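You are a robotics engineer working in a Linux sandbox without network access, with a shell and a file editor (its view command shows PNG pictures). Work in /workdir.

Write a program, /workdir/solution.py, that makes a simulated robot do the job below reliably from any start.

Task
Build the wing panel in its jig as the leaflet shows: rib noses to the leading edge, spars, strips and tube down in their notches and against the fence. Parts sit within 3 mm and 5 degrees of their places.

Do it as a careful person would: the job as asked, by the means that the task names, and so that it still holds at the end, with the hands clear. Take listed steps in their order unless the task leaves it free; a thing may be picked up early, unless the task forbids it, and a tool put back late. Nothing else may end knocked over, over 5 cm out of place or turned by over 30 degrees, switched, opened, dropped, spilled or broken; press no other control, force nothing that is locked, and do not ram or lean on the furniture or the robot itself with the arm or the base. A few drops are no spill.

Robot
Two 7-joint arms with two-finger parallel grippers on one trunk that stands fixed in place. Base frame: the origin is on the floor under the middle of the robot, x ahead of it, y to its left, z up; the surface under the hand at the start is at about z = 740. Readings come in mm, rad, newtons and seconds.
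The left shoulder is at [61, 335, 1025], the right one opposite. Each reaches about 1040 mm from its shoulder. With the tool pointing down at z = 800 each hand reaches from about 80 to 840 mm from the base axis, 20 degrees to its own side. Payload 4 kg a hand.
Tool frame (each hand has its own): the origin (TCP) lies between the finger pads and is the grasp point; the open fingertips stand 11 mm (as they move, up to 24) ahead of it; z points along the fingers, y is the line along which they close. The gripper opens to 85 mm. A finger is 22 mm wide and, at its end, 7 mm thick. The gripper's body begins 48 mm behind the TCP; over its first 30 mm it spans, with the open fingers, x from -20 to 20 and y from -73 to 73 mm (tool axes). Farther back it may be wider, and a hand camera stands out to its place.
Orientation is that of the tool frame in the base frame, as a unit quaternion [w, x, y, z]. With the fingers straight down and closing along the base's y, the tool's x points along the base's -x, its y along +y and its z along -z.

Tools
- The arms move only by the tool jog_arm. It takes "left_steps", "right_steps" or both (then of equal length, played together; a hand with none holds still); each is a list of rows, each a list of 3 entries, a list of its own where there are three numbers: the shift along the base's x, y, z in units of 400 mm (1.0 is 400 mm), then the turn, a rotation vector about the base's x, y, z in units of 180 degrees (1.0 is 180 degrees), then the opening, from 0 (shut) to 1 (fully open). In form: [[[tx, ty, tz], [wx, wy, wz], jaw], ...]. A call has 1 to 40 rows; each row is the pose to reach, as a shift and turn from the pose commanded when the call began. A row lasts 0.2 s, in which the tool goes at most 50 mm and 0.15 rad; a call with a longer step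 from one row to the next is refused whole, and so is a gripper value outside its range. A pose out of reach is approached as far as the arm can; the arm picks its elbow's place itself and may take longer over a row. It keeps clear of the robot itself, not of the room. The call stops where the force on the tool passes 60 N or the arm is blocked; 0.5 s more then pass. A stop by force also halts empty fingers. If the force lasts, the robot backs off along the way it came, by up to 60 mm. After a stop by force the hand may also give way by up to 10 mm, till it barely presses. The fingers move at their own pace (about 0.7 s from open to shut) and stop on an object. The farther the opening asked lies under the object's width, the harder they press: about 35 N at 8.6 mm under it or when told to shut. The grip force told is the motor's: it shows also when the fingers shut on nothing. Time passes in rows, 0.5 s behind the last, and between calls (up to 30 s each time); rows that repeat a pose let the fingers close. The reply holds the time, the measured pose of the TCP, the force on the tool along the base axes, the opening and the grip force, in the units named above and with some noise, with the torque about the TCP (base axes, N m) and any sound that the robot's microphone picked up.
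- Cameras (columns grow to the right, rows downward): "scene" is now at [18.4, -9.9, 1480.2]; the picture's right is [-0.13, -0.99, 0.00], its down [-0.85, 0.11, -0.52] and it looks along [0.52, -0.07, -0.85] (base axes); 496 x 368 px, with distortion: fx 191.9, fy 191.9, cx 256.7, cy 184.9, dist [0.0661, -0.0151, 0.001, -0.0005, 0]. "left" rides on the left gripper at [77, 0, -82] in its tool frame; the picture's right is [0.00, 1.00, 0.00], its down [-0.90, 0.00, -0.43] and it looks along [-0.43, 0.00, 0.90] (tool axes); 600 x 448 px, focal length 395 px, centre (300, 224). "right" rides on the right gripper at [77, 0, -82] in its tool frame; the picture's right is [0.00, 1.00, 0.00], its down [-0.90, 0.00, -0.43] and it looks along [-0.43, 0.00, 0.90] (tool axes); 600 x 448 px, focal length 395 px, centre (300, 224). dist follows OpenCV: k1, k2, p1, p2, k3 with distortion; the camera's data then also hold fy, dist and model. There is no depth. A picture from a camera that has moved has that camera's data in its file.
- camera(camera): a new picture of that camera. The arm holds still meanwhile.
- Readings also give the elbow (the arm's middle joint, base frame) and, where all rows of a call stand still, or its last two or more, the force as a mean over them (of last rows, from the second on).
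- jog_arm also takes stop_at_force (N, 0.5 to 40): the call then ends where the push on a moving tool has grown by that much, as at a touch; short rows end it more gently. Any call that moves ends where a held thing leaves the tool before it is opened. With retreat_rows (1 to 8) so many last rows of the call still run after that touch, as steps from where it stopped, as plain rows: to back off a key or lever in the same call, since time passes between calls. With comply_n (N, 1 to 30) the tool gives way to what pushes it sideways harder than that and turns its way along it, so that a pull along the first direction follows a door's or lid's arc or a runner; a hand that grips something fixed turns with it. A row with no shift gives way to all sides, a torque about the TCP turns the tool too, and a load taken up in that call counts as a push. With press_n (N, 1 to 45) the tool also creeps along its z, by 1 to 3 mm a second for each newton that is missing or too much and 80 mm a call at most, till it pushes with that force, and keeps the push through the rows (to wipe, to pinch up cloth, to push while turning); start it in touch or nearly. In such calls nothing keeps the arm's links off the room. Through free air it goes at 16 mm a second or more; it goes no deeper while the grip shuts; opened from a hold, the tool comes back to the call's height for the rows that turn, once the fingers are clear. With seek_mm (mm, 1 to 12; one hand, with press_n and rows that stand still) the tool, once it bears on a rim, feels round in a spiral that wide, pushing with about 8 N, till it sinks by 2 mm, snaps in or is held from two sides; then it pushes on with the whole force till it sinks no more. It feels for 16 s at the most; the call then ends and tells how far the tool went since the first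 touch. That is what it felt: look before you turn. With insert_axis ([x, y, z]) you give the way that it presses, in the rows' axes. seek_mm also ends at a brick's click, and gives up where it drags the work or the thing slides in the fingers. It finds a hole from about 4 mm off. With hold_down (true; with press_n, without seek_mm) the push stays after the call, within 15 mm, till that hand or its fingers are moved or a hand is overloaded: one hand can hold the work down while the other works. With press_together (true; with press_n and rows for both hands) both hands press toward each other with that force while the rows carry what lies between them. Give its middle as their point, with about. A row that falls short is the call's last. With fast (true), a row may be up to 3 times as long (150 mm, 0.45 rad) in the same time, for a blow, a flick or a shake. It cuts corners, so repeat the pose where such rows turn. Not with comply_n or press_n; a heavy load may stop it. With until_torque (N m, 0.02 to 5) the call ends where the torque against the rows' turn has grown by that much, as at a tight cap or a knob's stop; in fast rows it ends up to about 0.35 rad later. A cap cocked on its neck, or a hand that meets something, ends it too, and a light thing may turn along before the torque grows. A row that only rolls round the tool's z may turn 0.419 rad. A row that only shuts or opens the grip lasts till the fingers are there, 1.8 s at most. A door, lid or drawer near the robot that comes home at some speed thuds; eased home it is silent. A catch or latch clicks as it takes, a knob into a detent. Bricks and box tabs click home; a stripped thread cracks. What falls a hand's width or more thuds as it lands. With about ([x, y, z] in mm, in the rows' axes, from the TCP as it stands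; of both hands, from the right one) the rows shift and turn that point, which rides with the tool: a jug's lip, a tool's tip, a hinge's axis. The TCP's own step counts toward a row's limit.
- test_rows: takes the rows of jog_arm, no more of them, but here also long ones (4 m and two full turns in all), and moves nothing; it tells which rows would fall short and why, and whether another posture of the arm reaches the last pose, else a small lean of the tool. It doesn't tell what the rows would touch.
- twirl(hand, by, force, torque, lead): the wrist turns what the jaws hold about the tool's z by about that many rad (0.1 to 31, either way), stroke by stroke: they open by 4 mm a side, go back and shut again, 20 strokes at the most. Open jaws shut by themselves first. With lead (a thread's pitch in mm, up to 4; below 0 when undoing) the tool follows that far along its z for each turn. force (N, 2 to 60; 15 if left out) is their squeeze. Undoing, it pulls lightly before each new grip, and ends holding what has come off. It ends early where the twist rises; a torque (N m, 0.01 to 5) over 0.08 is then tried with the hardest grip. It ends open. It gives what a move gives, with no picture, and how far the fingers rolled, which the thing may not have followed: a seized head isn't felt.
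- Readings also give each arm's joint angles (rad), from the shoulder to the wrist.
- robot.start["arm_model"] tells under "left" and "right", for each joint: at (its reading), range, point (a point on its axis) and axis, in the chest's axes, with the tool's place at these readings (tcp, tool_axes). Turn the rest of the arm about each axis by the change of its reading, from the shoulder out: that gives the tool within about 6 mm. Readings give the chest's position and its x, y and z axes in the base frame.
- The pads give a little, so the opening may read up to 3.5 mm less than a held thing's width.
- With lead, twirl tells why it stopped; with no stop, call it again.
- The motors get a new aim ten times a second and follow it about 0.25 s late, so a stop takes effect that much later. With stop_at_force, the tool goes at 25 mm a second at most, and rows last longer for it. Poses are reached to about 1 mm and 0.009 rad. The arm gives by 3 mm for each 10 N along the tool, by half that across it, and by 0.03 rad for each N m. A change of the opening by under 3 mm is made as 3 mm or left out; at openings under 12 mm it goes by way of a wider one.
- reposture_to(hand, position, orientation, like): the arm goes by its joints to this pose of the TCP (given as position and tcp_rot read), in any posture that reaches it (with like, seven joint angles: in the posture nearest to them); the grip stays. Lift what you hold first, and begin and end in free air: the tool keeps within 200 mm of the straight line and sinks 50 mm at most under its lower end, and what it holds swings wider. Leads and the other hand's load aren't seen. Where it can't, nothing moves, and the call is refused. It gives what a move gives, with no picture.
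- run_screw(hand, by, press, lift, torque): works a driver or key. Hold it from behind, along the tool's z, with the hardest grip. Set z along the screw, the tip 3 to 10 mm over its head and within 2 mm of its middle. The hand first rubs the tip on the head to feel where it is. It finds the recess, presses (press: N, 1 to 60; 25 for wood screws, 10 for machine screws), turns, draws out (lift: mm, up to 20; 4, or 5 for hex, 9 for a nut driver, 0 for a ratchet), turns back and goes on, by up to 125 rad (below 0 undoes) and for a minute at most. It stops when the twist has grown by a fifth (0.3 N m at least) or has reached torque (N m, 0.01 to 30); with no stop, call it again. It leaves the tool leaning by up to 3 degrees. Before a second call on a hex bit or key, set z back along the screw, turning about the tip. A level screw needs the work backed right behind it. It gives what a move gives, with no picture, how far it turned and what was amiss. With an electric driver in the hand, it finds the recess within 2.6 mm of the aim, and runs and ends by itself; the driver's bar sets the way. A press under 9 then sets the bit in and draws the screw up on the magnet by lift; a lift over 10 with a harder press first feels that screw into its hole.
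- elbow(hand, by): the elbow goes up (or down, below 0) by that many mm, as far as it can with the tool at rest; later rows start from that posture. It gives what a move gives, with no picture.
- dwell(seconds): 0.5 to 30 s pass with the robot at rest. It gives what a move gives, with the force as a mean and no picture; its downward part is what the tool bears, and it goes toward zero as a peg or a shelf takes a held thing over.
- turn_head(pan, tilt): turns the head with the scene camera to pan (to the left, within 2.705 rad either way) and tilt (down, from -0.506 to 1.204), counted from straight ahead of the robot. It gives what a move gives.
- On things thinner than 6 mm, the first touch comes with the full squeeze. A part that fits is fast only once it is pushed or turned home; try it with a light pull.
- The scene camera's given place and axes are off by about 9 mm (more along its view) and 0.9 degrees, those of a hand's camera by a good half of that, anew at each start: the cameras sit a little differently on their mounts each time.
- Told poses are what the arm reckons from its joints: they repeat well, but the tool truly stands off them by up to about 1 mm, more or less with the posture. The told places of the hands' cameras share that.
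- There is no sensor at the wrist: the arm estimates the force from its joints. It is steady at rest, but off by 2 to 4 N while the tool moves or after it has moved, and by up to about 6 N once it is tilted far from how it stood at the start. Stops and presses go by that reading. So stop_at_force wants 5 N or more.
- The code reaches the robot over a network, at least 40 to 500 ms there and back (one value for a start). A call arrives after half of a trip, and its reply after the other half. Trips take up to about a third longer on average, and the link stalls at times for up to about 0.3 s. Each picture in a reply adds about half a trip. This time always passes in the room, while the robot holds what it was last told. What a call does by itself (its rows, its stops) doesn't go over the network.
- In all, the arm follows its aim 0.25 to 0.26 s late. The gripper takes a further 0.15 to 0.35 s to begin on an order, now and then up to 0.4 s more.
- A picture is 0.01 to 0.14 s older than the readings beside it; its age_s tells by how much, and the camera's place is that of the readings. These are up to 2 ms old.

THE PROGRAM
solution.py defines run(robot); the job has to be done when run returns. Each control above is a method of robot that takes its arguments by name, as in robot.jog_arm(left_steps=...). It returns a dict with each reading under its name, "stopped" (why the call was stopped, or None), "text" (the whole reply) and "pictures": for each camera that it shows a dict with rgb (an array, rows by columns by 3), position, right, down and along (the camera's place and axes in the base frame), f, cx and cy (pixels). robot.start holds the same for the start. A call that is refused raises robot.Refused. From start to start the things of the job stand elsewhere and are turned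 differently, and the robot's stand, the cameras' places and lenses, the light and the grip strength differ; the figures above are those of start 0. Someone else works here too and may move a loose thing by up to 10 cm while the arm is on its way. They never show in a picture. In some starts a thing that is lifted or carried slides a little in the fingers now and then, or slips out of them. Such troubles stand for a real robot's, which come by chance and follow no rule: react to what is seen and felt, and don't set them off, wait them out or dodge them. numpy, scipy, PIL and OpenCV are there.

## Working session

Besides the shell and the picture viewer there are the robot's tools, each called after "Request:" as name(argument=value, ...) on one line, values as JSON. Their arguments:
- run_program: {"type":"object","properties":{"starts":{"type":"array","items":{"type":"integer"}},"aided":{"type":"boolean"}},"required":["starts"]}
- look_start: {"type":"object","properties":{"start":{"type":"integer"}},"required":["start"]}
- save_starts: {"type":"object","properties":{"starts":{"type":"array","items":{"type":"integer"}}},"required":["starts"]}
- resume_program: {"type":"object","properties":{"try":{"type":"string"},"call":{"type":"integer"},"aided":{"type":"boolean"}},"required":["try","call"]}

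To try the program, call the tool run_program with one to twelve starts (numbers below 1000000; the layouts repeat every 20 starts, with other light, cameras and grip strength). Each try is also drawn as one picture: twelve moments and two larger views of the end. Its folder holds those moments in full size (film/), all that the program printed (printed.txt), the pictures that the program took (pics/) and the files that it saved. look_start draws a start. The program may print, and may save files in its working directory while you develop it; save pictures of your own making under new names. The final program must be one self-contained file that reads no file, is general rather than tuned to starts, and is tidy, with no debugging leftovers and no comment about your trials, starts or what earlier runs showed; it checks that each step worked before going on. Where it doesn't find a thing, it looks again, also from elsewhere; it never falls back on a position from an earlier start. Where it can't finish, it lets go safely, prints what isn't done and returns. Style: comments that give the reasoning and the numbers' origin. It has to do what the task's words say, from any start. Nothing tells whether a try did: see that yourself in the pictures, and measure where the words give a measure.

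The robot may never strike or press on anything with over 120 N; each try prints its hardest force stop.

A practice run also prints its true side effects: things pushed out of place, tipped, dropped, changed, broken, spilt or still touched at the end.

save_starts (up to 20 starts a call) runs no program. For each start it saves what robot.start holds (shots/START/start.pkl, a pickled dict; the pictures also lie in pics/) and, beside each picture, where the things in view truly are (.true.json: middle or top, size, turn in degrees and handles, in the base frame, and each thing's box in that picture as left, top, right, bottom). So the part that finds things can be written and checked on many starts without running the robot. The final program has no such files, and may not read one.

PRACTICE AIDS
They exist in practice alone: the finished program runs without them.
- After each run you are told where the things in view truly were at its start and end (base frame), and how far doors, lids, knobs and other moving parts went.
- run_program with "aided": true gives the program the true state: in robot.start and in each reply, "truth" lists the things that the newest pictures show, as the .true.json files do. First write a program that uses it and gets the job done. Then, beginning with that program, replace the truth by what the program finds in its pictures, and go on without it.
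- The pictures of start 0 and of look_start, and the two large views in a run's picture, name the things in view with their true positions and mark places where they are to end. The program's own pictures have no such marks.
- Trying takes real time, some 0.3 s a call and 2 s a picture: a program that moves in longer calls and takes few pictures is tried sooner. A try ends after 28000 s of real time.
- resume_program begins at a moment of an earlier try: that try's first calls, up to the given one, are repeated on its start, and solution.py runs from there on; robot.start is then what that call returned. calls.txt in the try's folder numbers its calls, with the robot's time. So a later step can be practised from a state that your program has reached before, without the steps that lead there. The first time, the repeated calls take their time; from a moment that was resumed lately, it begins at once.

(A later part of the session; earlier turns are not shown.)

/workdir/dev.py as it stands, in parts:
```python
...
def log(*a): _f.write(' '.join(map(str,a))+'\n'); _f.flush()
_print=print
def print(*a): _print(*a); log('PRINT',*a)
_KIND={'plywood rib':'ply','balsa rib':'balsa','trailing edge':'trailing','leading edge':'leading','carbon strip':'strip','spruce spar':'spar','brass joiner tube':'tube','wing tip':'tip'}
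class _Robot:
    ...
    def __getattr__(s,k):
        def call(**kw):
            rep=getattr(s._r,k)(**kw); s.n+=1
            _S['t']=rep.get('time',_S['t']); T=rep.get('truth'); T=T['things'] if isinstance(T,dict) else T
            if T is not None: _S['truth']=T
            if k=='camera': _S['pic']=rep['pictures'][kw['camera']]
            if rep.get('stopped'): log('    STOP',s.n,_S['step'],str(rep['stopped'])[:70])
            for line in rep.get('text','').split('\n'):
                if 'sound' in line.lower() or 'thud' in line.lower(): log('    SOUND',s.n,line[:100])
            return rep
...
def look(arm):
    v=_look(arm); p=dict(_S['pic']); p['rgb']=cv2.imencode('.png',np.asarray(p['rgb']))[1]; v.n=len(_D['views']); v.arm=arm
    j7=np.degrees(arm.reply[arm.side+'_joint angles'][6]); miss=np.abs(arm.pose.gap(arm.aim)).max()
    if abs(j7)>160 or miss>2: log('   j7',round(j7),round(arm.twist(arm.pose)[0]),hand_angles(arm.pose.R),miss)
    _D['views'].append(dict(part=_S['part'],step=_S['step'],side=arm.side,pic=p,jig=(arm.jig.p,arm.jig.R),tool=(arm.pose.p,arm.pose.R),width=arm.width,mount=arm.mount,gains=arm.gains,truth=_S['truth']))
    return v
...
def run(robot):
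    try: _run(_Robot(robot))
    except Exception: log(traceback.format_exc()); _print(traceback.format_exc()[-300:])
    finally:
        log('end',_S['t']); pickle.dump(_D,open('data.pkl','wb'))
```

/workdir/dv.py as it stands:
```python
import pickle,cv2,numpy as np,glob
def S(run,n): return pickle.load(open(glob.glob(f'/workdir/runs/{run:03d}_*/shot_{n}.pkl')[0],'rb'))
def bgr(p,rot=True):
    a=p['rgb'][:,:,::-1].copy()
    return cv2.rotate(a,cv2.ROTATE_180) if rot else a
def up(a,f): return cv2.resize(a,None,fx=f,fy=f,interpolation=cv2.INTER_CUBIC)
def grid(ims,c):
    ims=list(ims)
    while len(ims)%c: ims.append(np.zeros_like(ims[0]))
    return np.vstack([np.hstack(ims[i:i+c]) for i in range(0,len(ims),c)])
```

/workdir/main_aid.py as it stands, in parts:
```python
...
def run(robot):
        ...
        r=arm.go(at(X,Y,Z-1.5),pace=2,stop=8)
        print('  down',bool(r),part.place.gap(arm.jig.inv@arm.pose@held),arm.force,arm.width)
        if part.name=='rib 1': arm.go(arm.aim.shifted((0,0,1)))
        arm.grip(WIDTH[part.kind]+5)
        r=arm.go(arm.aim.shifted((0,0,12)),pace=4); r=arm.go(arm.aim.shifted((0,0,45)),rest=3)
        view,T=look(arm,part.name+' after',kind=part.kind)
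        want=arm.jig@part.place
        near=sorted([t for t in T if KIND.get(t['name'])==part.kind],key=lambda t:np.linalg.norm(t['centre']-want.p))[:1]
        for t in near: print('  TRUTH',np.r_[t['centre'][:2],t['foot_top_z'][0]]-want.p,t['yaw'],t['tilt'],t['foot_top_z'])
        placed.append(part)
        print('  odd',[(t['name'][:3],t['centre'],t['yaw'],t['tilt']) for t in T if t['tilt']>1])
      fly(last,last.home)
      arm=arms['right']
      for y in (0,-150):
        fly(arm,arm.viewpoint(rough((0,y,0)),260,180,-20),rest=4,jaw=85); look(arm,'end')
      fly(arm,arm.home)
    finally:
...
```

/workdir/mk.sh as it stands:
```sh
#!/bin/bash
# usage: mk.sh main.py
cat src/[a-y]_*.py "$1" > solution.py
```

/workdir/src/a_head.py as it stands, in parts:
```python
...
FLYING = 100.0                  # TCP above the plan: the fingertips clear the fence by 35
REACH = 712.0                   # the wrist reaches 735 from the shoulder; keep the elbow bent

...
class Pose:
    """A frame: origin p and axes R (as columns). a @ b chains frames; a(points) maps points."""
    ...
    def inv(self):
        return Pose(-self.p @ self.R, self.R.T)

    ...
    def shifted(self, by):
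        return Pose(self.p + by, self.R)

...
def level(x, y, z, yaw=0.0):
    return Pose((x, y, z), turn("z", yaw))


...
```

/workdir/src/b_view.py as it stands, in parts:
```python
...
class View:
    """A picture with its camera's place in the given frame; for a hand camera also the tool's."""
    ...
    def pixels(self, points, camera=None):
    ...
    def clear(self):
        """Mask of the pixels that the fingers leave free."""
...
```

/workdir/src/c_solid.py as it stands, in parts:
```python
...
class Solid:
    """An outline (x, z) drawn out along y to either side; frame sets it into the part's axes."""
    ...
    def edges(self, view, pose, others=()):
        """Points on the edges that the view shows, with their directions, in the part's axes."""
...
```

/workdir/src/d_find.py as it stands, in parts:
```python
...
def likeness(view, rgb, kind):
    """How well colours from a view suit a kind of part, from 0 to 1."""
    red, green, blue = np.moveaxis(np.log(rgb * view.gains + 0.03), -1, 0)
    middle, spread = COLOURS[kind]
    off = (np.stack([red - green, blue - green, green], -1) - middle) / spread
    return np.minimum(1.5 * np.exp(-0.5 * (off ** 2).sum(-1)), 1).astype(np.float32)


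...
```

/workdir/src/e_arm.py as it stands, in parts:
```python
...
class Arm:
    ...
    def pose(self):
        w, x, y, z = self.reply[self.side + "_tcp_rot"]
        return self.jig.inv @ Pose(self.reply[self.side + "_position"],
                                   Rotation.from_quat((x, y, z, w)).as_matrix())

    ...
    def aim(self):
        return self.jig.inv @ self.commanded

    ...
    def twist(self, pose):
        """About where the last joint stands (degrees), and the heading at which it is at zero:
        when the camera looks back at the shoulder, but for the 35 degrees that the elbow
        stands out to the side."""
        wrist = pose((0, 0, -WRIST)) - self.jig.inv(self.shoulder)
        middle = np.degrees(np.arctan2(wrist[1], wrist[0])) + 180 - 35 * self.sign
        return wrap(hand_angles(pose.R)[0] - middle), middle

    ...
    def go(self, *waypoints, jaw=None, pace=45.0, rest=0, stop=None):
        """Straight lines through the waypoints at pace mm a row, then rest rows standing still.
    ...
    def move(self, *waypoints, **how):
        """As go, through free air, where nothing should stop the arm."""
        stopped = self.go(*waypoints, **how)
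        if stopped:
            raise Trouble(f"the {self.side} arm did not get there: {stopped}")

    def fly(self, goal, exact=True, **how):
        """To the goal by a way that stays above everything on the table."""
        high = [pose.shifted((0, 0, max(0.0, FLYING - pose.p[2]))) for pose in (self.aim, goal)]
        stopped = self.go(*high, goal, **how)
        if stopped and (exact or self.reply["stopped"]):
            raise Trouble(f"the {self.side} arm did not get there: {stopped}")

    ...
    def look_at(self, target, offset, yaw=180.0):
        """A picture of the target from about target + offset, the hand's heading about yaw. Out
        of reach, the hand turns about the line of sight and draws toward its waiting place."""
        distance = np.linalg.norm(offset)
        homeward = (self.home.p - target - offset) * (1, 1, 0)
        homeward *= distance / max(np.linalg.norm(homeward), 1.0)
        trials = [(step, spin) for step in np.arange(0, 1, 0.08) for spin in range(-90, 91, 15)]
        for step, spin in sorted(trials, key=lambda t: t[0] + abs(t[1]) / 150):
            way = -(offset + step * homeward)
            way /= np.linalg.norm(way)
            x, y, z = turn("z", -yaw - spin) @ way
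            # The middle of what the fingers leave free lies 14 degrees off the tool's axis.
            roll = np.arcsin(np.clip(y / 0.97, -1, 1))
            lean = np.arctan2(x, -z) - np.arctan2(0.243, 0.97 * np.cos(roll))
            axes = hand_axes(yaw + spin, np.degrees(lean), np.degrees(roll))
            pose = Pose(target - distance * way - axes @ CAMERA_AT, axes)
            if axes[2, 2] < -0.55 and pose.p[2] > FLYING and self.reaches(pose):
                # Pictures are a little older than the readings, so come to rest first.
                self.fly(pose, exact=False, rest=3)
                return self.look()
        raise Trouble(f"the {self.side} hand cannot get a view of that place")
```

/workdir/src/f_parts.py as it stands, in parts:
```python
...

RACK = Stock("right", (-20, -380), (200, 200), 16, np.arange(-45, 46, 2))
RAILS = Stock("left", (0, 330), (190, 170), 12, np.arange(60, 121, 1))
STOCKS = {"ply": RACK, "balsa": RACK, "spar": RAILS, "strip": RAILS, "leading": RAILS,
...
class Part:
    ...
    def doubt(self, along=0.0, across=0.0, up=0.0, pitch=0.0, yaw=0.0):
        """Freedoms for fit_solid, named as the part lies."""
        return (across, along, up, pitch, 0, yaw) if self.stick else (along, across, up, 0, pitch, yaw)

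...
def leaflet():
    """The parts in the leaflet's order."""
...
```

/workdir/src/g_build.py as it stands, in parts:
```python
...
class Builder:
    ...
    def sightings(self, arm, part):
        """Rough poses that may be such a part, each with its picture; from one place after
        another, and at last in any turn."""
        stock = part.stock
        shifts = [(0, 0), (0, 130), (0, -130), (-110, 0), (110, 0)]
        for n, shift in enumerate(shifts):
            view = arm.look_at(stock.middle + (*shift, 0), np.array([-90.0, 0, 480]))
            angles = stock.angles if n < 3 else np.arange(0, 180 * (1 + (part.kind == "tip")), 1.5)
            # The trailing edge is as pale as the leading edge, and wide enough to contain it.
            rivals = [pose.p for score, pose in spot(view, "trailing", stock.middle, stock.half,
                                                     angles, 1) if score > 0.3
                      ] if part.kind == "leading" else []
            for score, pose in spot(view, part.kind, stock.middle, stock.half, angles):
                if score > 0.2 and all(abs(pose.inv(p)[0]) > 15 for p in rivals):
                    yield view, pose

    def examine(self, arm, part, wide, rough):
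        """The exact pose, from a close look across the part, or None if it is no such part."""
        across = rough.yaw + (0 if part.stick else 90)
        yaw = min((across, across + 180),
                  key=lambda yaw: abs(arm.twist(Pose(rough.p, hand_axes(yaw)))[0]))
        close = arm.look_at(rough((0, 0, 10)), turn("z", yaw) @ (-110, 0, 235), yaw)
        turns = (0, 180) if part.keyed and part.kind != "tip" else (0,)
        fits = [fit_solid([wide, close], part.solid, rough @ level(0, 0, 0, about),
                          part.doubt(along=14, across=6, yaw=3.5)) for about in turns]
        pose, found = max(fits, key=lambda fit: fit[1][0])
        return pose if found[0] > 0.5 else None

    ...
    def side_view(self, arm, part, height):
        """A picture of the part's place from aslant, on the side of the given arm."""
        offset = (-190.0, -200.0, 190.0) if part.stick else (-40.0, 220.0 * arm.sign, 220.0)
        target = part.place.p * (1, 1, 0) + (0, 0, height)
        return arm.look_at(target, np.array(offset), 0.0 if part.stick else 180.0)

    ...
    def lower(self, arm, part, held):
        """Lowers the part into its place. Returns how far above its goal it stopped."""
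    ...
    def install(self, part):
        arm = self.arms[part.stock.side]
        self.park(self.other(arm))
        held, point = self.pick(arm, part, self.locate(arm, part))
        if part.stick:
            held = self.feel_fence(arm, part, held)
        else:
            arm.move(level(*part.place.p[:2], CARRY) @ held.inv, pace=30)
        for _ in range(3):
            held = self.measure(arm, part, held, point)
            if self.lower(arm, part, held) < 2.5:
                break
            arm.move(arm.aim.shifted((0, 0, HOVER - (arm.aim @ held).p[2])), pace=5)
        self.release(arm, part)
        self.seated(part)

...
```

```bash
cd /workdir && cat > tl.py <<'E'
import pickle,time,glob
exec(''.join(open(f).read() for f in sorted(glob.glob('/workdir/src/[a-y]_*.py'))))
np.set_printoptions(precision=2,suppress=True,linewidth=170)
from dv import up,grid
def show(im): return np.clip(im[:,:,::-1],0,255).astype(np.uint8).copy()
KIND={'plywood rib':'ply','balsa rib':'balsa','trailing edge':'trailing','leading edge':'leading','carbon strip':'strip','spruce spar':'spar','brass joiner tube':'tube','wing tip':'tip'}
PARTS={p.name:p for p in leaflet()}
def things(T): return T['things'] if isinstance(T,dict) else T
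def tpose(t): return level(*t['centre'][:2],t['foot_top_z'][0],t['yaw']+90)
def draw(v,solid,pose,z=1,im=None,col=(0,0,255),others=()):
    im=up(show(v.rgb),z) if im is None else im
    p,t=solid.edges(v,pose,others)
    for q in v.pixels(pose(p)): cv2.circle(im,tuple(np.rint(((q+0.5)*z-0.5)*16).astype(int).tolist()),10,col,-1,cv2.LINE_AA,4)
    return im
class Run:
    def __init__(s,name):
        s.name=name; d=pickle.load(open(f'/workdir/runs/{name}/data.pkl','rb')); s.views=d['views']; s.fits=d['fits']; s.c={}
    def v(s,n):
        if n not in s.c:
            r=s.views[n]; p=dict(r['pic']); p['rgb']=cv2.imdecode(p['rgb'],1)
            if len(s.c)>30: s.c.clear()
            s.c[n]=View(p,Pose(*r['jig']),Pose(*r['tool']),r['width'],r['mount'],r['gains'])
        return s.c[n]
    def truth(s,n,kind):
        r=s.views[n]; return [Pose(*r['jig']).inv@tpose(t) for t in r['truth'] or [] if KIND.get(t['name'])==kind]
    def sheet(s,ns,c=2,f='v/a.png',z=1):
        cv2.imwrite(f,up(grid([cv2.putText(show(s.v(n).rgb),f"{n} {s.views[n]['part']} {s.views[n]['step']}",(5,20),0,0.6,(0,0,255),2) for n in ns],c),z))
def others(f): return [(Pose(p,R),Solid(o,h,Pose(fp,fR),50)) for p,R,o,h,fp,fR in f['others']]
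def runs(pat): return [Run(f.split('/')[-2]) for f in sorted(glob.glob(f'/workdir/runs/{pat}/data.pkl'))]
E
python - <<'E'
from tl import *
r=Run('014_start6'); v=r.v(79)
l=likeness(v,v.rgb,'leading')
cv2.imwrite('v/a.png',grid([show(v.rgb),show(np.dstack([l*255]*3)),show(r.v(80).rgb),show(r.v(75).rgb)],2))
E
```

```text
(no output)
```

View /workdir/v/a.png

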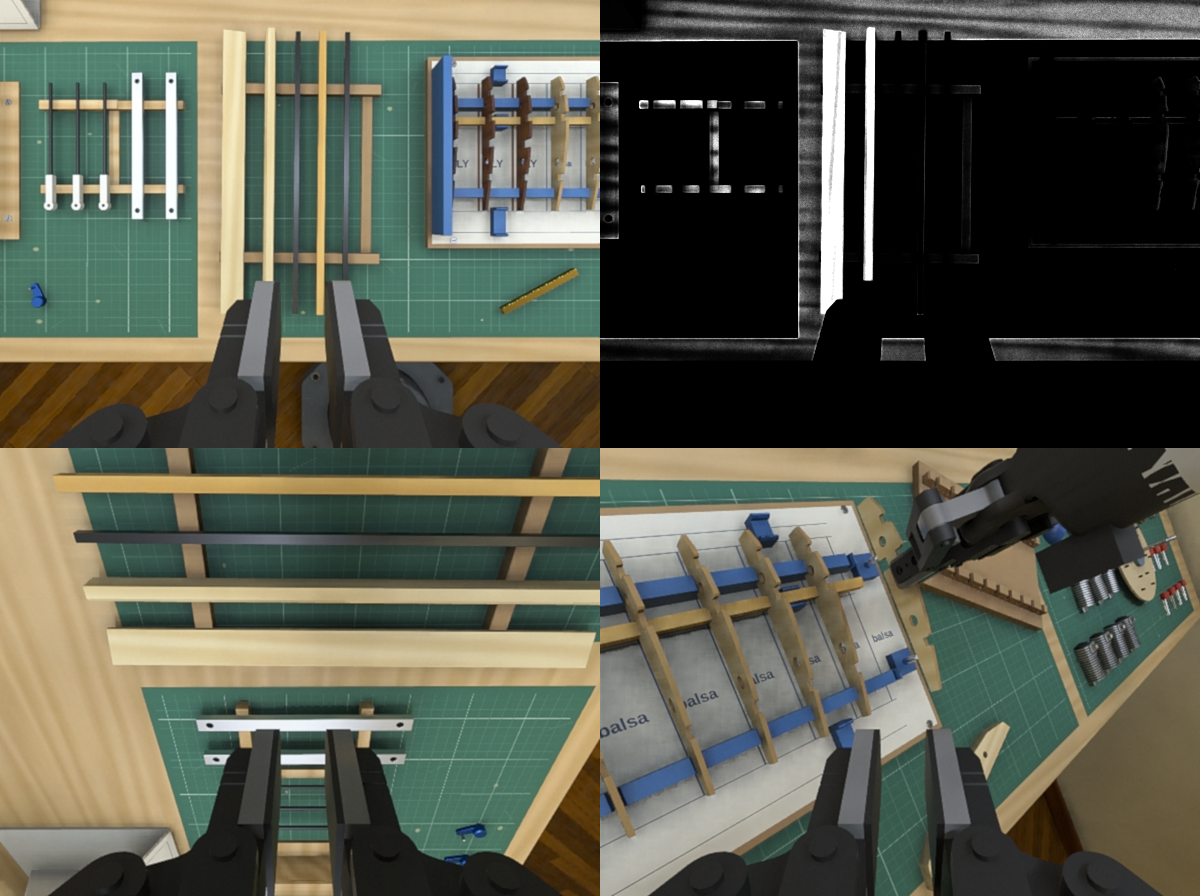

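```bash
cd /workdir
python - <<'E'
p='/workdir/src/e_arm.py'; s=open(p).read()
s=s.replace('''        high = [pose.shifted((0, 0, max(0.0, FLYING - pose.p[2]))) for pose in (self.aim, goal)]
        stopped = self.go(*high, goal, **how)
''','''        if self.aim.p[2] < FLYING - 1:
            self.move(self.aim.shifted((0, 0, FLYING - self.aim.p[2])), pace=30)
        stopped = self.go(goal.shifted((0, 0, max(0.0, FLYING - goal.p[2]))), goal, **how)
''')
s=s.replace("self.fly(pose, exact=False, rest=3)","self.fly(pose, exact=False, jaw=85.0, rest=3)")
s=s.replace("axes[2, 2] < -0.55","axes[2, 2] < -0.7")
open(p,'w').write(s)
p='/workdir/src/a_head.py'; s=open(p).read()
s=s.replace("REACH = 712.0","REACH = 718.0")
open(p,'w').write(s)
p='/workdir/src/f_parts.py'; s=open(p).read()
s=s.replace("(200, 200), 16,","(200, 200), 15.3,").replace("(190, 170), 12,","(190, 170), 12.3,")
open(p,'w').write(s)
p='/workdir/src/g_build.py'; s=open(p).read()
s=s.replace('''        offset = (-190.0, -200.0, 190.0) if part.stick else (-40.0, 220.0 * arm.sign, 220.0)
        target = part.place.p * (1, 1, 0) + (0, 0, height)
        return arm.look_at(target, np.array(offset), 0.0 if part.stick else 180.0)''','''        # A hand that points far along its forearm cannot turn freely, so aim short of the part.
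        short, offset, yaw = (((-70, -40), (-160, -110, 270), 0) if part.stick else
                              ((0, 100 * arm.sign), (-40, 100 * arm.sign, 230), 180))
        return arm.look_at(np.r_[part.place.p[:2] + short, height], np.array(offset, float), yaw)''')
s=s.replace("return pose if found[0] > 0.5 else None","return pose if found[0] > 0.5 and found[1] > 0.25 else None")
s=s.replace("part.doubt(along=14, across=6, yaw=3.5)","part.doubt(along=16, across=6, yaw=3.5)")
s=s.replace("if self.lower(arm, part, held) < 2.5:","if self.lower(arm, part, held) < 4:")
s=s.replace("np.array([-90.0, 0, 480])","np.array([-90.0, 0, 480])")
open(p,'w').write(s)
p='/workdir/dev.py'; s=open(p).read()
s=s.replace("if abs(j7)>160 or miss>2:","if abs(j7)>160 or miss>2 or abs(j7-arm.twist(arm.pose)[0])>40:")
s=s.replace("truth=_S['truth']))","truth=_S['truth'],q=arm.reply[arm.side+'_joint angles'],elbow=arm.reply[arm.side+'_elbow'],twist=arm.twist(arm.pose)[0]))")
s=s.replace("_print(traceback.format_exc()[-300:])","_print(traceback.format_exc()[-80:])")
s=s.replace("log(traceback.format_exc());","log('CRASH',[l.strip()[-40:] for l in traceback.format_exc().split('\\n') if 'File' in l and ', in g' not in l][-4:],traceback.format_exc().split('\\n')[-2]);")
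s=s.replace("str(rep['stopped'])[:70]","str(rep['stopped']).split('): ')[-1][:40]")
open(p,'w').write(s)
E
./mk.sh dev.py
```

```text
(no output)
```

Request:
run_program(starts=[24,26,22,35], aided=true)

```text
start 24: the program ran to its end; ended at 1175 s after 544 calls; force stops 0; side effects: none; picture: runs/015_start24/film.png
truly, at the start (base frame, mm): plywood rib middle [444.0, -399.0, 769.0], turned -76.0 degrees; plywood rib middle [411.0, -265.0, 769.0], turned -76.0 degrees; plywood rib middle [427.0, -332.0, 769.0], turned -76.0 degrees; balsa rib middle [406.0, -243.0, 769.0], turned -76.0 degrees; balsa rib middle [417.0, -287.0, 769.0], turned -76.0 degrees; balsa rib middle [422.0, -310.0, 769.0], turned -76.0 degrees; balsa rib middle [433.0, -355.0, 769.0], turned -76.0 degrees; balsa rib middle [438.0, -377.0, 769.0], turned -76.0 degrees; balsa rib middle [449.0, -422.0, 769.0], turned -76.0 degrees; trailing edge middle [402.0, 418.0, 756.0], turned 1.0 degrees; leading edge middle [403.0, 376.0, 759.0], turned 1.0 degrees; carbon strip middle [404.0, 344.0, 755.0], turned 1.0 degrees; spruce spar middle [404.0, 315.0, 756.0], turned 1.0 degrees; carbon strip middle [405.0, 286.0, 755.0], turned 1.0 degrees; spruce spar middle [406.0, 257.0, 756.0], turned 1.0 degrees; brass joiner tube middle [288.0, 131.0, 744.0], turned 15.0 degrees
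truly, at the end (base frame, mm): plywood rib middle [456.0, 205.0, 775.0], turned -90.0 degrees; plywood rib middle [456.0, 165.0, 775.0], turned -90.0 degrees; plywood rib middle [456.0, 125.0, 775.0], turned -90.0 degrees; balsa rib middle [456.0, 85.0, 775.0], turned -90.0 degrees; balsa rib middle [456.0, -75.0, 775.0], turned -90.0 degrees; balsa rib middle [456.0, -115.0, 775.0], turned -90.0 degrees; balsa rib middle [456.0, 5.0, 775.0], turned -90.0 degrees; balsa rib middle [456.0, -35.0, 775.0], turned -90.0 degrees; balsa rib middle [456.0, 45.0, 775.0], turned -90.0 degrees; trailing edge middle [368.0, 46.0, 766.0], turned -90.0 degrees; leading edge middle [538.0, 44.0, 769.0], turned -90.0 degrees; carbon strip middle [418.0, 46.0, 778.0], turned -90.0 degrees; spruce spar middle [483.0, 46.0, 785.0], turned -90.0 degrees; carbon strip middle [511.0, 45.0, 782.0], turned -90.0 degrees; spruce spar middle [483.0, 45.0, 766.0], turned -90.0 degrees; brass joiner tube middle [455.0, 160.0, 779.0], turned -90.0 degrees

start 26: the program ran to its end; ended at 1272 s after 652 calls; force stops 0; side effects: none; picture: runs/015_start26/film.png
truly, at the start (base frame, mm): plywood rib middle [663.0, -550.0, 769.0], turned -117.0 degrees; plywood rib middle [726.0, -427.0, 769.0], turned -117.0 degrees; plywood rib middle [694.0, -489.0, 769.0], turned -117.0 degrees; balsa rib middle [737.0, -407.0, 769.0], turned -117.0 degrees; balsa rib middle [716.0, -448.0, 769.0], turned -117.0 degrees; balsa rib middle [705.0, -468.0, 769.0], turned -117.0 degrees; balsa rib middle [684.0, -509.0, 769.0], turned -117.0 degrees; balsa rib middle [673.0, -530.0, 769.0], turned -117.0 degrees; balsa rib middle [652.0, -570.0, 769.0], turned -117.0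 degrees; trailing edge middle [627.0, 304.0, 756.0], turned -1.0 degrees; leading edge middle [626.0, 262.0, 759.0], turned -1.0 degrees; carbon strip middle [626.0, 230.0, 755.0], turned -1.0 degrees; spruce spar middle [625.0, 201.0, 756.0], turned -1.0 degrees; carbon strip middle [625.0, 172.0, 755.0], turned -1.0 degrees; spruce spar middle [625.0, 143.0, 756.0], turned -1.0 degrees; brass joiner tube middle [485.0, -60.0, 744.0], turned 118.0 degrees
truly, at the end (base frame, mm): plywood rib middle [657.0, 15.0, 775.0], turned -90.0 degrees; plywood rib middle [657.0, -25.0, 775.0], turned -90.0 degrees; plywood rib middle [657.0, 55.0, 775.0], turned -90.0 degrees; balsa rib middle [656.0, -65.0, 775.0], turned -90.0 degrees; balsa rib middle [657.0, -267.0, 781.0], turned 87.0 degrees; balsa rib middle [699.0, -145.0, 781.0], turned -87.0 degrees; balsa rib middle [657.0, -183.0, 780.0], turned -92.0 degrees; balsa rib middle [657.0, -223.0, 780.0], turned -92.0 degrees; balsa rib middle [656.0, -105.0, 775.0], turned -90.0 degrees; trailing edge middle [568.0, -107.0, 766.0], turned -90.0 degrees; leading edge middle [790.0, -107.0, 747.0], turned -90.0 degrees; carbon strip middle [617.0, -104.0, 787.0], turned -91.0 degrees; spruce spar middle [723.0, -105.0, 786.0], turned -84.0 degrees; carbon strip middle [750.0, -104.0, 772.0], turned -85.0 degrees; spruce spar middle [683.0, -104.0, 766.0], turned -90.0 degrees; brass joiner tube middle [655.0, 9.0, 779.0], turned 90.0 degrees

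start 22: the program ran to its end; ended at 630 s after 320 calls; force stops 0; side effects: none; picture: runs/015_start22/film.png
truly, at the start (base frame, mm): plywood rib middle [543.0, -302.0, 769.0], turned -90.0 degrees; plywood rib middle [542.0, -164.0, 769.0], turned -90.0 degrees; plywood rib middle [542.0, -233.0, 769.0], turned -90.0 degrees; balsa rib middle [542.0, -141.0, 769.0], turned -90.0 degrees; balsa rib middle [542.0, -187.0, 769.0], turned -90.0 degrees; balsa rib middle [542.0, -210.0, 769.0], turned -90.0 degrees; balsa rib middle [542.0, -256.0, 769.0], turned -90.0 degrees; balsa rib middle [542.0, -279.0, 769.0], turned -90.0 degrees; balsa rib middle [543.0, -325.0, 769.0], turned -90.0 degrees; trailing edge middle [593.0, 482.0, 756.0], turned -2.0 degrees; leading edge middle [565.0, 432.0, 759.0], turned 178.0 degrees; carbon strip middle [590.0, 408.0, 755.0], turned -2.0 degrees; spruce spar middle [589.0, 379.0, 756.0], turned -2.0 degrees; carbon strip middle [588.0, 350.0, 755.0], turned -2.0 degrees; spruce spar middle [586.0, 321.0, 756.0], turned -2.0 degrees; brass joiner tube middle [408.0, 120.0, 744.0], turned -113.0 degrees
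truly, at the end (base frame, mm): plywood rib middle [606.0, 215.0, 775.0], turned -90.0 degrees; plywood rib middle [606.0, 175.0, 775.0], turned -90.0 degrees; plywood rib middle [606.0, 255.0, 775.0], turned -90.0 degrees; balsa rib middle [606.0, 135.0, 775.0], turned -90.0 degrees; balsa rib middle [606.0, 55.0, 775.0], turned -90.0 degrees; balsa rib middle [606.0, 95.0, 775.0], turned -90.0 degrees; balsa rib middle [605.0, 15.0, 775.0], turned -90.0 degrees; balsa rib middle [606.0, -25.0, 775.0], turned -90.0 degrees; balsa rib middle [542.0, -332.0, 769.0], turned -90.0 degrees; trailing edge middle [593.0, 482.0, 756.0], turned -2.0 degrees; leading edge middle [565.0, 432.0, 759.0], turned 178.0 degrees; carbon strip middle [590.0, 408.0, 755.0], turned -2.0 degrees; spruce spar middle [589.0, 379.0, 756.0], turned -2.0 degrees; carbon strip middle [588.0, 350.0, 755.0], turned -2.0 degrees; spruce spar middle [633.0, 95.0, 766.0], turned -90.0 degrees; brass joiner tube middle [408.0, 120.0, 744.0], turned -113.0 degrees
aise Trouble("it is not to be found")
<run_path>.Trouble: it is not to be found

start 35: the program ran to its end; ended at 98 s after 31 calls; force stops 0; side effects: none; picture: runs/015_start35/film.png
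truly, at the start (base frame, mm): plywood rib middle [665.0, -453.0, 769.0], turned -98.0 degrees; plywood rib middle [683.0, -316.0, 769.0], turned -98.0 degrees; plywood rib middle [674.0, -385.0, 769.0], turned -98.0 degrees; balsa rib middle [686.0, -294.0, 769.0], turned -98.0 degrees; balsa rib middle [680.0, -339.0, 769.0], turned -98.0 degrees; balsa rib middle [677.0, -362.0, 769.0], turned -98.0 degrees; balsa rib middle [671.0, -408.0, 769.0], turned -98.0 degrees; balsa rib middle [668.0, -430.0, 769.0], turned -98.0 degrees; balsa rib middle [662.0, -476.0, 769.0], turned -98.0 degrees; trailing edge middle [693.0, 402.0, 756.0], turned 12.0 degrees; leading edge middle [702.0, 361.0, 759.0], turned 12.0 degrees; carbon strip middle [709.0, 330.0, 755.0], turned 12.0 degrees; spruce spar middle [714.0, 301.0, 756.0], turned 12.0 degrees; carbon strip middle [720.0, 273.0, 755.0], turned 12.0 degrees; spruce spar middle [726.0, 244.0, 756.0], turned 12.0 degrees; brass joiner tube middle [476.0, 113.0, 744.0], turned 131.0 degrees
truly, at the end (base frame, mm): plywood rib middle [665.0, -453.0, 769.0], turned -98.0 degrees; plywood rib middle [683.0, -316.0, 769.0], turned -98.0 degrees; plywood rib middle [674.0, -385.0, 769.0], turned -98.0 degrees; balsa rib middle [686.0, -294.0, 769.0], turned -98.0 degrees; balsa rib middle [680.0, -339.0, 769.0], turned -98.0 degrees; balsa rib middle [677.0, -362.0, 769.0], turned -98.0 degrees; balsa rib middle [671.0, -408.0, 769.0], turned -98.0 degrees; balsa rib middle [668.0, -430.0, 769.0], turned -98.0 degrees; balsa rib middle [662.0, -476.0, 769.0], turned -98.0 degrees; trailing edge middle [693.0, 402.0, 756.0], turned 12.0 degrees; leading edge middle [702.0, 361.0, 759.0], turned 12.0 degrees;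 carbon strip middle [709.0, 330.0, 755.0], turned 12.0 degrees; spruce spar middle [714.0, 301.0, 756.0], turned 12.0 degrees; carbon strip middle [720.0, 273.0, 755.0], turned 12.0 degrees; spruce spar middle [726.0, 244.0, 756.0], turned 12.0 degrees; brass joiner tube middle [476.0, 113.0, 744.0], turned 131.0 degrees
aise Trouble("it is not to be found")
<run_path>.Trouble: it is not to be found
```

```bash
cd /workdir && echo 35; tail -n +3 runs/015_start35/log.txt | cut -c1-150; echo 22; sed -n '/rib 8$/,$p' runs/015_start22/log.txt | cut -c1-150; echo 26; sed -n '/rib 6$/,/rib 8$/p' runs/015_start26/log.txt | cut -c1-150; grep -h j7 runs/015_*/log.txt | head
```

```text
35
   j7 -34 57 [-179.86    8.63    7.35] 0.6920818126788859
   j7 119 -108 [ 30.42 -25.8  -19.12] 0.42436784478216794
cal [ 1.23 -1.07 -0.91 -0.59 -0.48 -0.11] [ 5.65 24.06 -0.13] -0.1 1.04
cal [-2.33  0.45 -1.13  0.22  0.34  0.24] [ 5.86 23.42  0.19] 0.1 0.76
75s call 21 lower spar
   j7 -9 37 [-179.96  -24.24   -0.25] 0.6682501218591597
   spot 8 spar [(-0.04, 150, 168, 89), (-0.04, 168, 180, 92), (-0.04, 190, 192, 100)]
   spot 9 spar [(-0.02, 190, 334, 100), (-0.04, 56, 168, 91), (-0.04, 184, 182, 93)]
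   j7 -36 57 [-179.86  -24.35   -0.34] 0.5666081167358072
   spot 10 spar [(-0.0, 190, 338, 104), (-0.04, 44, 160, 90), (-0.04, 74, 172, 89)]
   spot 11 spar [(0.0, 162, 378, 14), (0.0, 136, 358, 164), (0.0, 128, 292, 15)]
   j7 -12 36 [-179.96  -24.49   -0.25] 0.7866003843855083
   spot 12 spar [(-0.0, -56, 160, 96), (-0.03, -48, 172, 93), (-0.07, -190, 176, 74)]
   TROUBLE locate it is not to be found
   TROUBLE install it is not to be found
CRASH ['File "solution.py", line 1112, in run', 'File "solution.py", line 1105, in build', 'ile "solution.py", line 1089, in install', 'File "solution
end 97.8
22
482s call 257 rib 8
   spot 67 balsa [(0.55, -64, -428, -1), (0.17, -172, -476, 11), (0.14, -174, -468, 5)]
   fit examine [67, 68] [ 4.56 -4.94  0.    0.    0.    0.58] [0.46 0.25] T[-3.8  6.  -1. ] y1 t13
   fit examine [67, 68] [-1.09  4.46  0.    0.    0.   -4.68] [0.39 0.25] T[ 0.9 -5.4 -1. ] y-174 t13
   spot 69 balsa [(0.56, -64, -426, -1), (0.42, -64, -376, -1), (0.21, -110, -460, -1)]
   fit examine [69, 70] [ 4.05 -6.19  0.    0.    0.    3.61] [0.42 0.32] T[-3.   5.4 -1. ] y-3 t13
   fit examine [69, 70] [-0.66  5.01  0.    0.    0.   -3.54] [0.39 0.33] T[ 0.2 -4.  -1. ] y-175 t13
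   fit examine [69, 71] [ 4.22 -2.97  0.    0.    0.    1.11] [0.86 0.38] T[-3.5  1.1 -1. ] y-0 t0
   fit examine [69, 71] [1.46 3.27 0.   0.   0.   1.11] [0.5  0.37] T[-2.1 -1.2 -1. ] y180 t0
   grip [180.  -0.   0.] [13.  0. 23.]
   fit pick [72] [-2.27  0.65  0.    0.    0.    0.1 ] [0.98 0.93] T[-1.3  0.4 -1. ] y-0 t0
   j7 -8 46 [179.98 -24.94  24.09] 0.24072460893507464
   jig [ 1.17 -0.1   0.64  0.06 -0.09 -0.11] 1.0
   fit measure [73] [ 0.03  0.    2.68 -0.   -0.25  0.  ] [0.61 0.62] T[-0.4 -0.3 -0.4] y0 t0
   fit measure [74] [ 1.27 -0.65  0.   -0.    0.    0.03] [0.43 0.74] T[-1.3 -0.2 -2.2] y0 t0
   lower 1.14 [ 0.26  0.05  1.14 -0.   -0.14 -0.22] [-0.4, -2.4, 5.4] 3.1
   j7 -8 46 [179.98 -24.94  24.09] 0.24072460893507464
   fit down [75] [-1.25 -0.   -1.14 -0.    0.36  0.  ] [0.82 0.84] T[-1.2  0.6  0.5] y0 t0
   fit seated [76] [ 0.35  0.    1.18  0.   -0.    0.  ] [0.93 0.75] T[-0.1  0.1 -2.8] y0 t0
546s call 292 rib 9
   spot 77 balsa [(0.53, -64, -428, -1), (0.2, -174, -476, 11), (0.16, -190, -470, -13)]
   fit examine [77, 78] [ 3.94 -1.93  0.    0.    0.   -0.92] [0.43 0.36] T[-3.3  2.9 -1. ] y2 t13
   fit examine [77, 78] [ 0.04  4.15  0.    0.    0.   -4.82] [0.34 0.24] T[-0.3 -5.2 -1. ] y-174 t13
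   spot 79 balsa [(0.53, -64, -426, -1), (0.24, -114, -466, 9), (0.2, -112, -474, 1)]
   fit examine [79, 80] [ 4.29 -6.09  0.    0.    0.    3.83] [0.37 0.37] T[-3.2  5.3 -1. ] y-3 t13
   fit examine [79, 80] [-1.36  4.91  0.    0.    0.   -3.49] [0.37 0.23] T[ 0.9 -3.9 -1. ] y-175 t13
   fit examine [79, 81] [10.61 -8.34  0.    0.    0.    0.94] [0.13 0.2 ] T[46.2 38.2 -1. ] y-10 t13
   fit examine [79, 81] [-10.98   2.99   0.     0.     0.     1.86] [0.12 0.27] T[-46.3 -32.1  -1. ] y169 t13
   fit examine [79, 82] [-21.63  -3.98   0.     0.     0.     1.02] [0.15 0.17] T[72.  48.9 -1. ] y-2 t13
   fit examine [79, 82] [ 9.38  3.02  0.    0.    0.   -4.85] [0.19 0.17] T[-54.5 -54.   -1. ] y-176 t13
   spot 83 balsa [(0.35, -64, -430, -1), (0.19, -174, -486, 11), (0.15, -178, -478, -1)]
   fit examine [83, 84] [3.9  1.01 0.   0.   0.   1.57] [0.27 0.41] T[-3.2  2.1 -1. ] y-0 t13
   fit examine [83, 84] [-2.16 -1.76  0.    0.    0.    1.88] [0.41 0.28] T[ 1.5 -1.3 -1. ] y179 t13
   spot 85 balsa [(0.57, -66, -428, 0), (0.1, -72, -420, 170), (0.1, 6, -420, 12)]
   fit examine [85, 86] [ 6.75 -3.44  0.    0.    0.   -0.25] [0.32 0.39] T[-4.1  4.4 -1. ] y0 t13
   fit examine [85, 86] [ 5.05  3.4   0.    0.    0.   -4.31] [0.4  0.33] T[-7.4 -5.  -1. ] y-176 t13
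   spot 87 balsa [(0.53, -62, -428, 0), (0.34, -218, -294, 93), (0.3, -164, -474, 170)]
   fit examine [87, 88] [ 2.07 -1.87  0.    0.    0.    1.12] [0.39 0.28] T[-3.3  3.  -1. ] y-1 t13
   fit examine [87, 88] [ 0.56  4.99  0.    0.    0.   -6.25] [0.38 0.36] T[ 1.4 -5.9 -1. ] y-174 t13
   fit examine [87, 89] [22.2   2.07  0.    0.    0.   -3.04] [0.48 0.25] T[-154.9 -158.    -1. ] y-90 t13
   fit examine [87, 89] [-0.98 -3.19  0.    0.    0.   -3.03] [0.47 0.06] T[133.7 158.   -1. ] y90 t13
   fit examine [87, 90] [20.49  0.19  0.    0.    0.   -6.95] [0.11 0.19] T[-102.3  -77.7   -1. ] y-162 t13
   fit examine [87, 90] [-5.88 -9.68  0.    0.    0.    1.12] [0.12 0.22] T[97.8 72.4 -1. ] y9 t13
   TROUBLE locate it is not to be found
   TROUBLE install it is not to be found
CRASH ['File "solution.py", line 1112, in run', 'File "solution.py", line 1105, in build', 'ile "solution.py", line 1089, in install', 'File "solution
end 630.2
26
440s call 218 rib 6
   spot 56 balsa [(0.47, 46, -362, -27), (0.47, 24, -402, -27), (0.43, 16, -424, -27)]
   fit examine [56, 57] [ 3.87  1.13  0.    0.    0.   -0.46] [0.53 0.46] T[-0.8 -0.4 -1.1] y1 t0
   fit examine [56, 57] [-0.97 -0.54  0.    0.    0.    0.51] [0.36 0.31] T[-2.1 -0.2 -1.1] y180 t0
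   grip [180.  -0.   0.] [13.  0. 23.]
   fit pick [58] [ 0.1  -0.42  0.    0.    0.    0.06] [0.77 0.57] T[-0.9  0.  -1.1] y1 t0
   j7 -46 60 [-179.82  -25.26   23.77] 0.47929708954048067
   jig [ 0.03  0.38  0.37  0.03 -0.06  0.  ] 1.0
   fit measure [59] [ 0.21  0.    1.91 -0.   -0.03 -0.  ] [0.31 0.61] T[-0.1 -1.2 -0.2] y0 t0
   fit measure [60] [ 0.37 -0.2   0.    0.    0.   -0.2 ] [0.65 0.66] T[-1.  -0.3 -0.2] y0 t0
   lower -1.05 [ 0.13  0.21 -1.05  0.23 -0.03 -0.12] [-0.4, -0.5, 3.0] 3.2
   j7 -46 60 [-179.82  -25.26   23.77] 0.47929708954048067
   fit down [61] [-0.17  0.    1.79 -0.   -0.01  0.  ] [0.56 0.74] T[-0.2 -1.2  0.1] y0 t0
   fit seated [62] [ 0.5   0.   -0.54  0.    0.02  0.  ] [0.88 0.73] T[-1.5  0.1 -1.2] y0 t0
493s call 247 rib 7
   spot 63 balsa [(0.41, 24, -402, -27), (0.41, 16, -424, -27), (0.28, 74, -350, -29)]
   fit examine [63, 64] [ 5.62  0.81  0.    0.    0.   -0.44] [0.66 0.5 ] T[-1.  -0.5 -1.1] y1 t0
   fit examine [63, 64] [7.26 0.04 0.   0.   0.   0.41] [0.48 0.35] T[-11.9  -0.2  -1.1] y180 t0
   grip [180.  -0.   0.] [13.  0. 23.]
   fit pick [65] [-0.3  -0.52  0.    0.    0.   -0.  ] [0.74 0.6 ] T[-0.7 -0.  -1.1] y1 t0
   j7 -52 65 [-179.83  -25.29   24.25] 0.5148346681723313
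   jig [ 0.23  0.58  0.38  0.01 -0.05  0.  ] 1.0
   fit measure [66] [ 0.09 -0.    0.33 -0.   -0.51 -0.  ] [0.37 0.53] T[-0.6 -1.   1.1] y0 t0
   fit measure [67] [ 0.09  0.02 -0.    0.    0.   -0.37] [0.51 0.58] T[-1.5 -0.5 -0.6] y1 t0
   lower -1.08 [ 0.4   0.21 -1.08  0.12 -0.08  0.05] [-1.2, -1.4, 2.7] 3.2
   j7 -52 65 [-179.83  -25.29   24.25] 0.5148346681723313
   fit down [68] [-0.31 -0.    0.98 -0.    0.43 -0.  ] [0.71 0.78] T[-0.3 -1.3 -0.1] y0 t0
   fit seated [69] [ 0.94  0.   -0.39  0.   -0.28  0.  ] [0.87 0.7 ] T[-1.8  0.1 -1.4] y0 t0
543s call 273 rib 8
   j7 -72 63 [179.97 -25.18  -0.12] 0.76301148978024
   j7 -97 130 [-90.07  19.28  -0.07] 0.7611950324764223
   j7 -28 51 [-179.78   14.36    0.09] 0.5663444030737423
   j7 123 -120 [ 30.02 -26.09 -19.13] 0.7540440476460191
   j7 55 -48 [86.93 11.13 -0.1 ] 0.4964638151325218
   j7 -22 34 [177.57   0.01  -0.34] 0.4875925291638694
   j7 43 -34 [90.09  0.08 -0.08] 0.5832148308869307
   j7 -121 -52 [-179.69  -31.69   -0.06] 0.3138354011551229
   j7 -1 39 [179.98 -24.94  24.09] 0.24072460893507464
   j7 -1 39 [179.98 -24.94  24.09] 0.24072460893507464
```

```bash
cd /workdir && sed -i 's/abs(j7-arm.twist/abs(j7+arm.twist/' dev.py; sed -n '/rib 8$/,/joiner tube$/p' runs/015_start26/log.txt | grep -v "j7\|spot" | cut -c1-150; python - <<'E'
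from tl import *
r=Run('015_start22')
for n,v in enumerate(r.views):
    t=[(t['centre'],t['tilt']) for t in v['truth'] if t['tilt']>3]
    if t: print(n,v['part'],v['step'],t); break
q=Run('015_start35'); print([v['gains']*255 for v in q.views[6:10]])
cv2.imwrite('v/a.png',grid([show(q.v(8).rgb),show(q.v(1).rgb),show(r.v(n-1).rgb),show(r.v(68).rgb)],2))
E
```

```text
543s call 273 rib 8
   fit examine [70, 71] [ 5.2  -0.25  0.    0.    0.   -0.29] [0.85 0.5 ] T[-0.9 -0.8 -1.1] y0 t0
   fit examine [70, 71] [10.89  0.58  0.    0.    0.   -0.05] [0.64 0.37] T[-15.1   0.5  -1.1] y-180 t0
   grip [180.  -0.   0.] [13.  0. 23.]
   fit pick [72] [ 0.11 -0.    0.    0.    0.   -0.04] [0.82 0.68] T[-1.1 -0.8 -1.1] y1 t0
   jig [ 0.31  0.49  0.2  -0.02 -0.07  0.02] 0.94
   fit measure [73] [ 0.09 -0.    1.37  0.   -0.4   0.  ] [0.4  0.63] T[-0.5 -1.5  0. ] y0 t0
   fit measure [74] [-0.02 -0.23 -0.    0.   -0.   -0.02] [0.68 0.66] T[-1.4 -0.6 -0.5] y0 t0
   lower -0.94 [ 0.25 -0.07 -0.94 -0.11  0.02 -0.07] [-1.1, -1.0, 3.8] 3.2
   fit down [75] [-0.02 -0.    0.02 -0.    0.25 -0.  ] [0.77 0.81] T[-0.3 -0.1  0.7] y0 t0
   fit seated [76] [ 1.06  0.   -0.27  0.    0.04  0.  ] [0.87 0.75] T[-1.8  1.1 -1.5] y0 t0
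594s call 301 rib 9
   fit examine [77, 78] [-3.7  -0.01  0.    0.    0.   -0.43] [0.5  0.48] T[-0.4 -0.7 -1.1] y1 t0
   fit examine [77, 78] [ 6.95  0.51  0.    0.    0.   -0.92] [0.41 0.28] T[-2.8  0.1 -1.1] y-179 t0
   fit examine [77, 79] [13.18 -7.83  0.    0.    0.    0.35] [0.27 0.27] T[ -1.4 154.   -1.1] y-0 t0
   fit examine [77, 79] [-11.61   7.21   0.     0.     0.    -0.74] [0.29 0.25] T[   2.7 -153.3   -1.1] y-179 t0
   fit examine [77, 80] [ 7.72 -6.91  0.    0.    0.    2.44] [0.11 0.25] T[251.2  82.5  -1.1] y-40 t0
   fit examine [77, 80] [14.95 -5.63  0.    0.    0.    2.36] [0.13 0.25] T[-273.2  -69.3   -1.1] y140 t0
   fit examine [81, 82] [-13.61   1.9    0.     0.     0.    -2.41] [0.57 0.5 ] T[-0.3 -0.4 -1.1] y1 t0
   fit examine [81, 82] [30.41 -1.58  0.    0.    0.   -2.49] [0.57 0.4 ] T[-16.5  -0.7  -1.1] y-179 t0
   grip [180.  -0.   0.] [13.  0. 23.]
   fit pick [83] [-1.17 -0.77  0.    0.    0.    0.3 ] [0.63 0.58] T[-15.3   0.3  -1.1] y-180 t0
   jig [ 0.47  0.5   0.18  0.09 -0.05  0.03] 0.99
   fit measure [84] [ 8.1   0.   -0.01  0.   -0.07 -0.  ] [0.45 0.09] T[-22.3  -1.2   1.8] y-180 t0
   fit measure [85] [ 0.61  0.49  0.   -0.    0.   -0.55] [0.61 0.34] T[-16.1  -1.3   0.3] y-179 t0
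   lower -0.63 [ 0.23  0.31 -0.63  0.   -0.06 -0.04] [1.5, -2.1, 4.7] 2.9
   fit down [86] [-9.56  0.    1.62 -0.    0.36 -0.  ] [0.39 0.14] T[-5.6 -1.5 -1.2] y-180 t0
   fit seated [87] [ 0.31  0.   -9.05  0.   -0.02  0.  ] [0.39 0.2 ] T[-16.9   0.   12.3] y-179 t6
672s call 335 leading edge
   fit examine [88, 89] [ 0.78 -0.76  0.    0.    0.    0.25] [0.62 0.82] T[-1.   0.2  0.3] y-0 t0
   fit examine [88, 89] [0.67 0.83 0.   0.   0.   0.26] [0.46 0.5 ] T[-0.5 -0.3  0.3] y180 t0
   grip [ 90. -36.  -0.] [ 0.   20.   16.25]
   fit pick [90] [ 0.24 -0.    0.    0.    0.    0.02] [0.97 0.  ] T[-1.2  0.2  0.3] y-0 t0
    STOP 352 feel_fence the force on the tool changed by as much
   fence 4.23
   jig [ 0.55  1.14  0.91  0.15 -0.04  0.07] 0.86
   fit measure [91] [-0.   -0.   -4.61 -0.13  0.   -0.  ] [0.8  0.57] T[-0.6 -0.4 -1.1] y0 t8
   fit measure [92] [ 0.17  0.   -0.   -0.   -0.   -0.13] [0.58 0.  ] T[-0.4 -2.8 -0.5] y0 t8
   lower -0.31 [ 0.07  0.04 -0.31  0.03 -0.05 -0.17] [-0.6, -2.0, 3.5] 11.2
   fit down [93] [ 0.    0.65  2.14 -0.04 -0.    0.  ] [0.75 1.  ] T[-0.7 -0.3 -2.8] y0 t8
   fit seated [94] [0.   0.23 0.4  0.2  0.   0.  ] [0.68 0.91] T[-1.7  0.2 -1.4] y0 t0
748s call 369 trailing edge
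   fit examine [95, 96] [ 0.66  2.2   0.    0.    0.   -0.74] [0.76 0.92] T[-0.9  0.4 -0.2] y-0 t0
   fit examine [95, 96] [-1.2  -2.46  0.    0.    0.   -0.74] [0.37 0.45] T[ 1.4 -0.1 -0.2] y180 t0
   grip [90. -0.  0.] [ 0. 20.  5.]
   fit pick [97] [0.4  0.   0.   0.   0.   0.03] [0.98 0.  ] T[-1.3  0.4 -0.2] y-0 t0
    STOP 389 feel_fence the force on the tool changed by as much
   fence 3.69
   jig [ 0.72 -0.23  0.29  0.07  0.02 -0.16] 1.0
   fit measure [98] [ 0.   -0.    0.21  0.61  0.   -0.  ] [0.62 0.28] T[-0.6 -1.4 -1. ] y-0 t0
   fit measure [99] [ 1.29 -0.    0.   -0.    0.   -0.41] [0.87 0.  ] T[-1.6 -2.5  0.3] y0 t0
   lower 1.84 [-0.16 -1.16  1.84 -0.28 -0.08 -0.24] [-2.8, -1.0, 3.8] 24.8
   fit down [100] [-0.   -1.89  0.23 -0.61  0.    0.  ] [0.63 1.  ] T[-1.  -0.2 -0.6] y0 t1
   fit seated [101] [ 0.   -2.91  0.51  0.23  0.    0.  ] [0.58 1.  ] T[-1.2 -0.2 -2. ] y0 t0
829s call 408 joiner tube
18 rib 1 measure [([543.0, -330.0, 770.0], 10)]
[array([1.12, 1.15, 1.28]), array([1.09, 1.13, 1.24]), array([0.79, 0.86, 0.97]), array([0.83, 0.9 , 1.03])]
```

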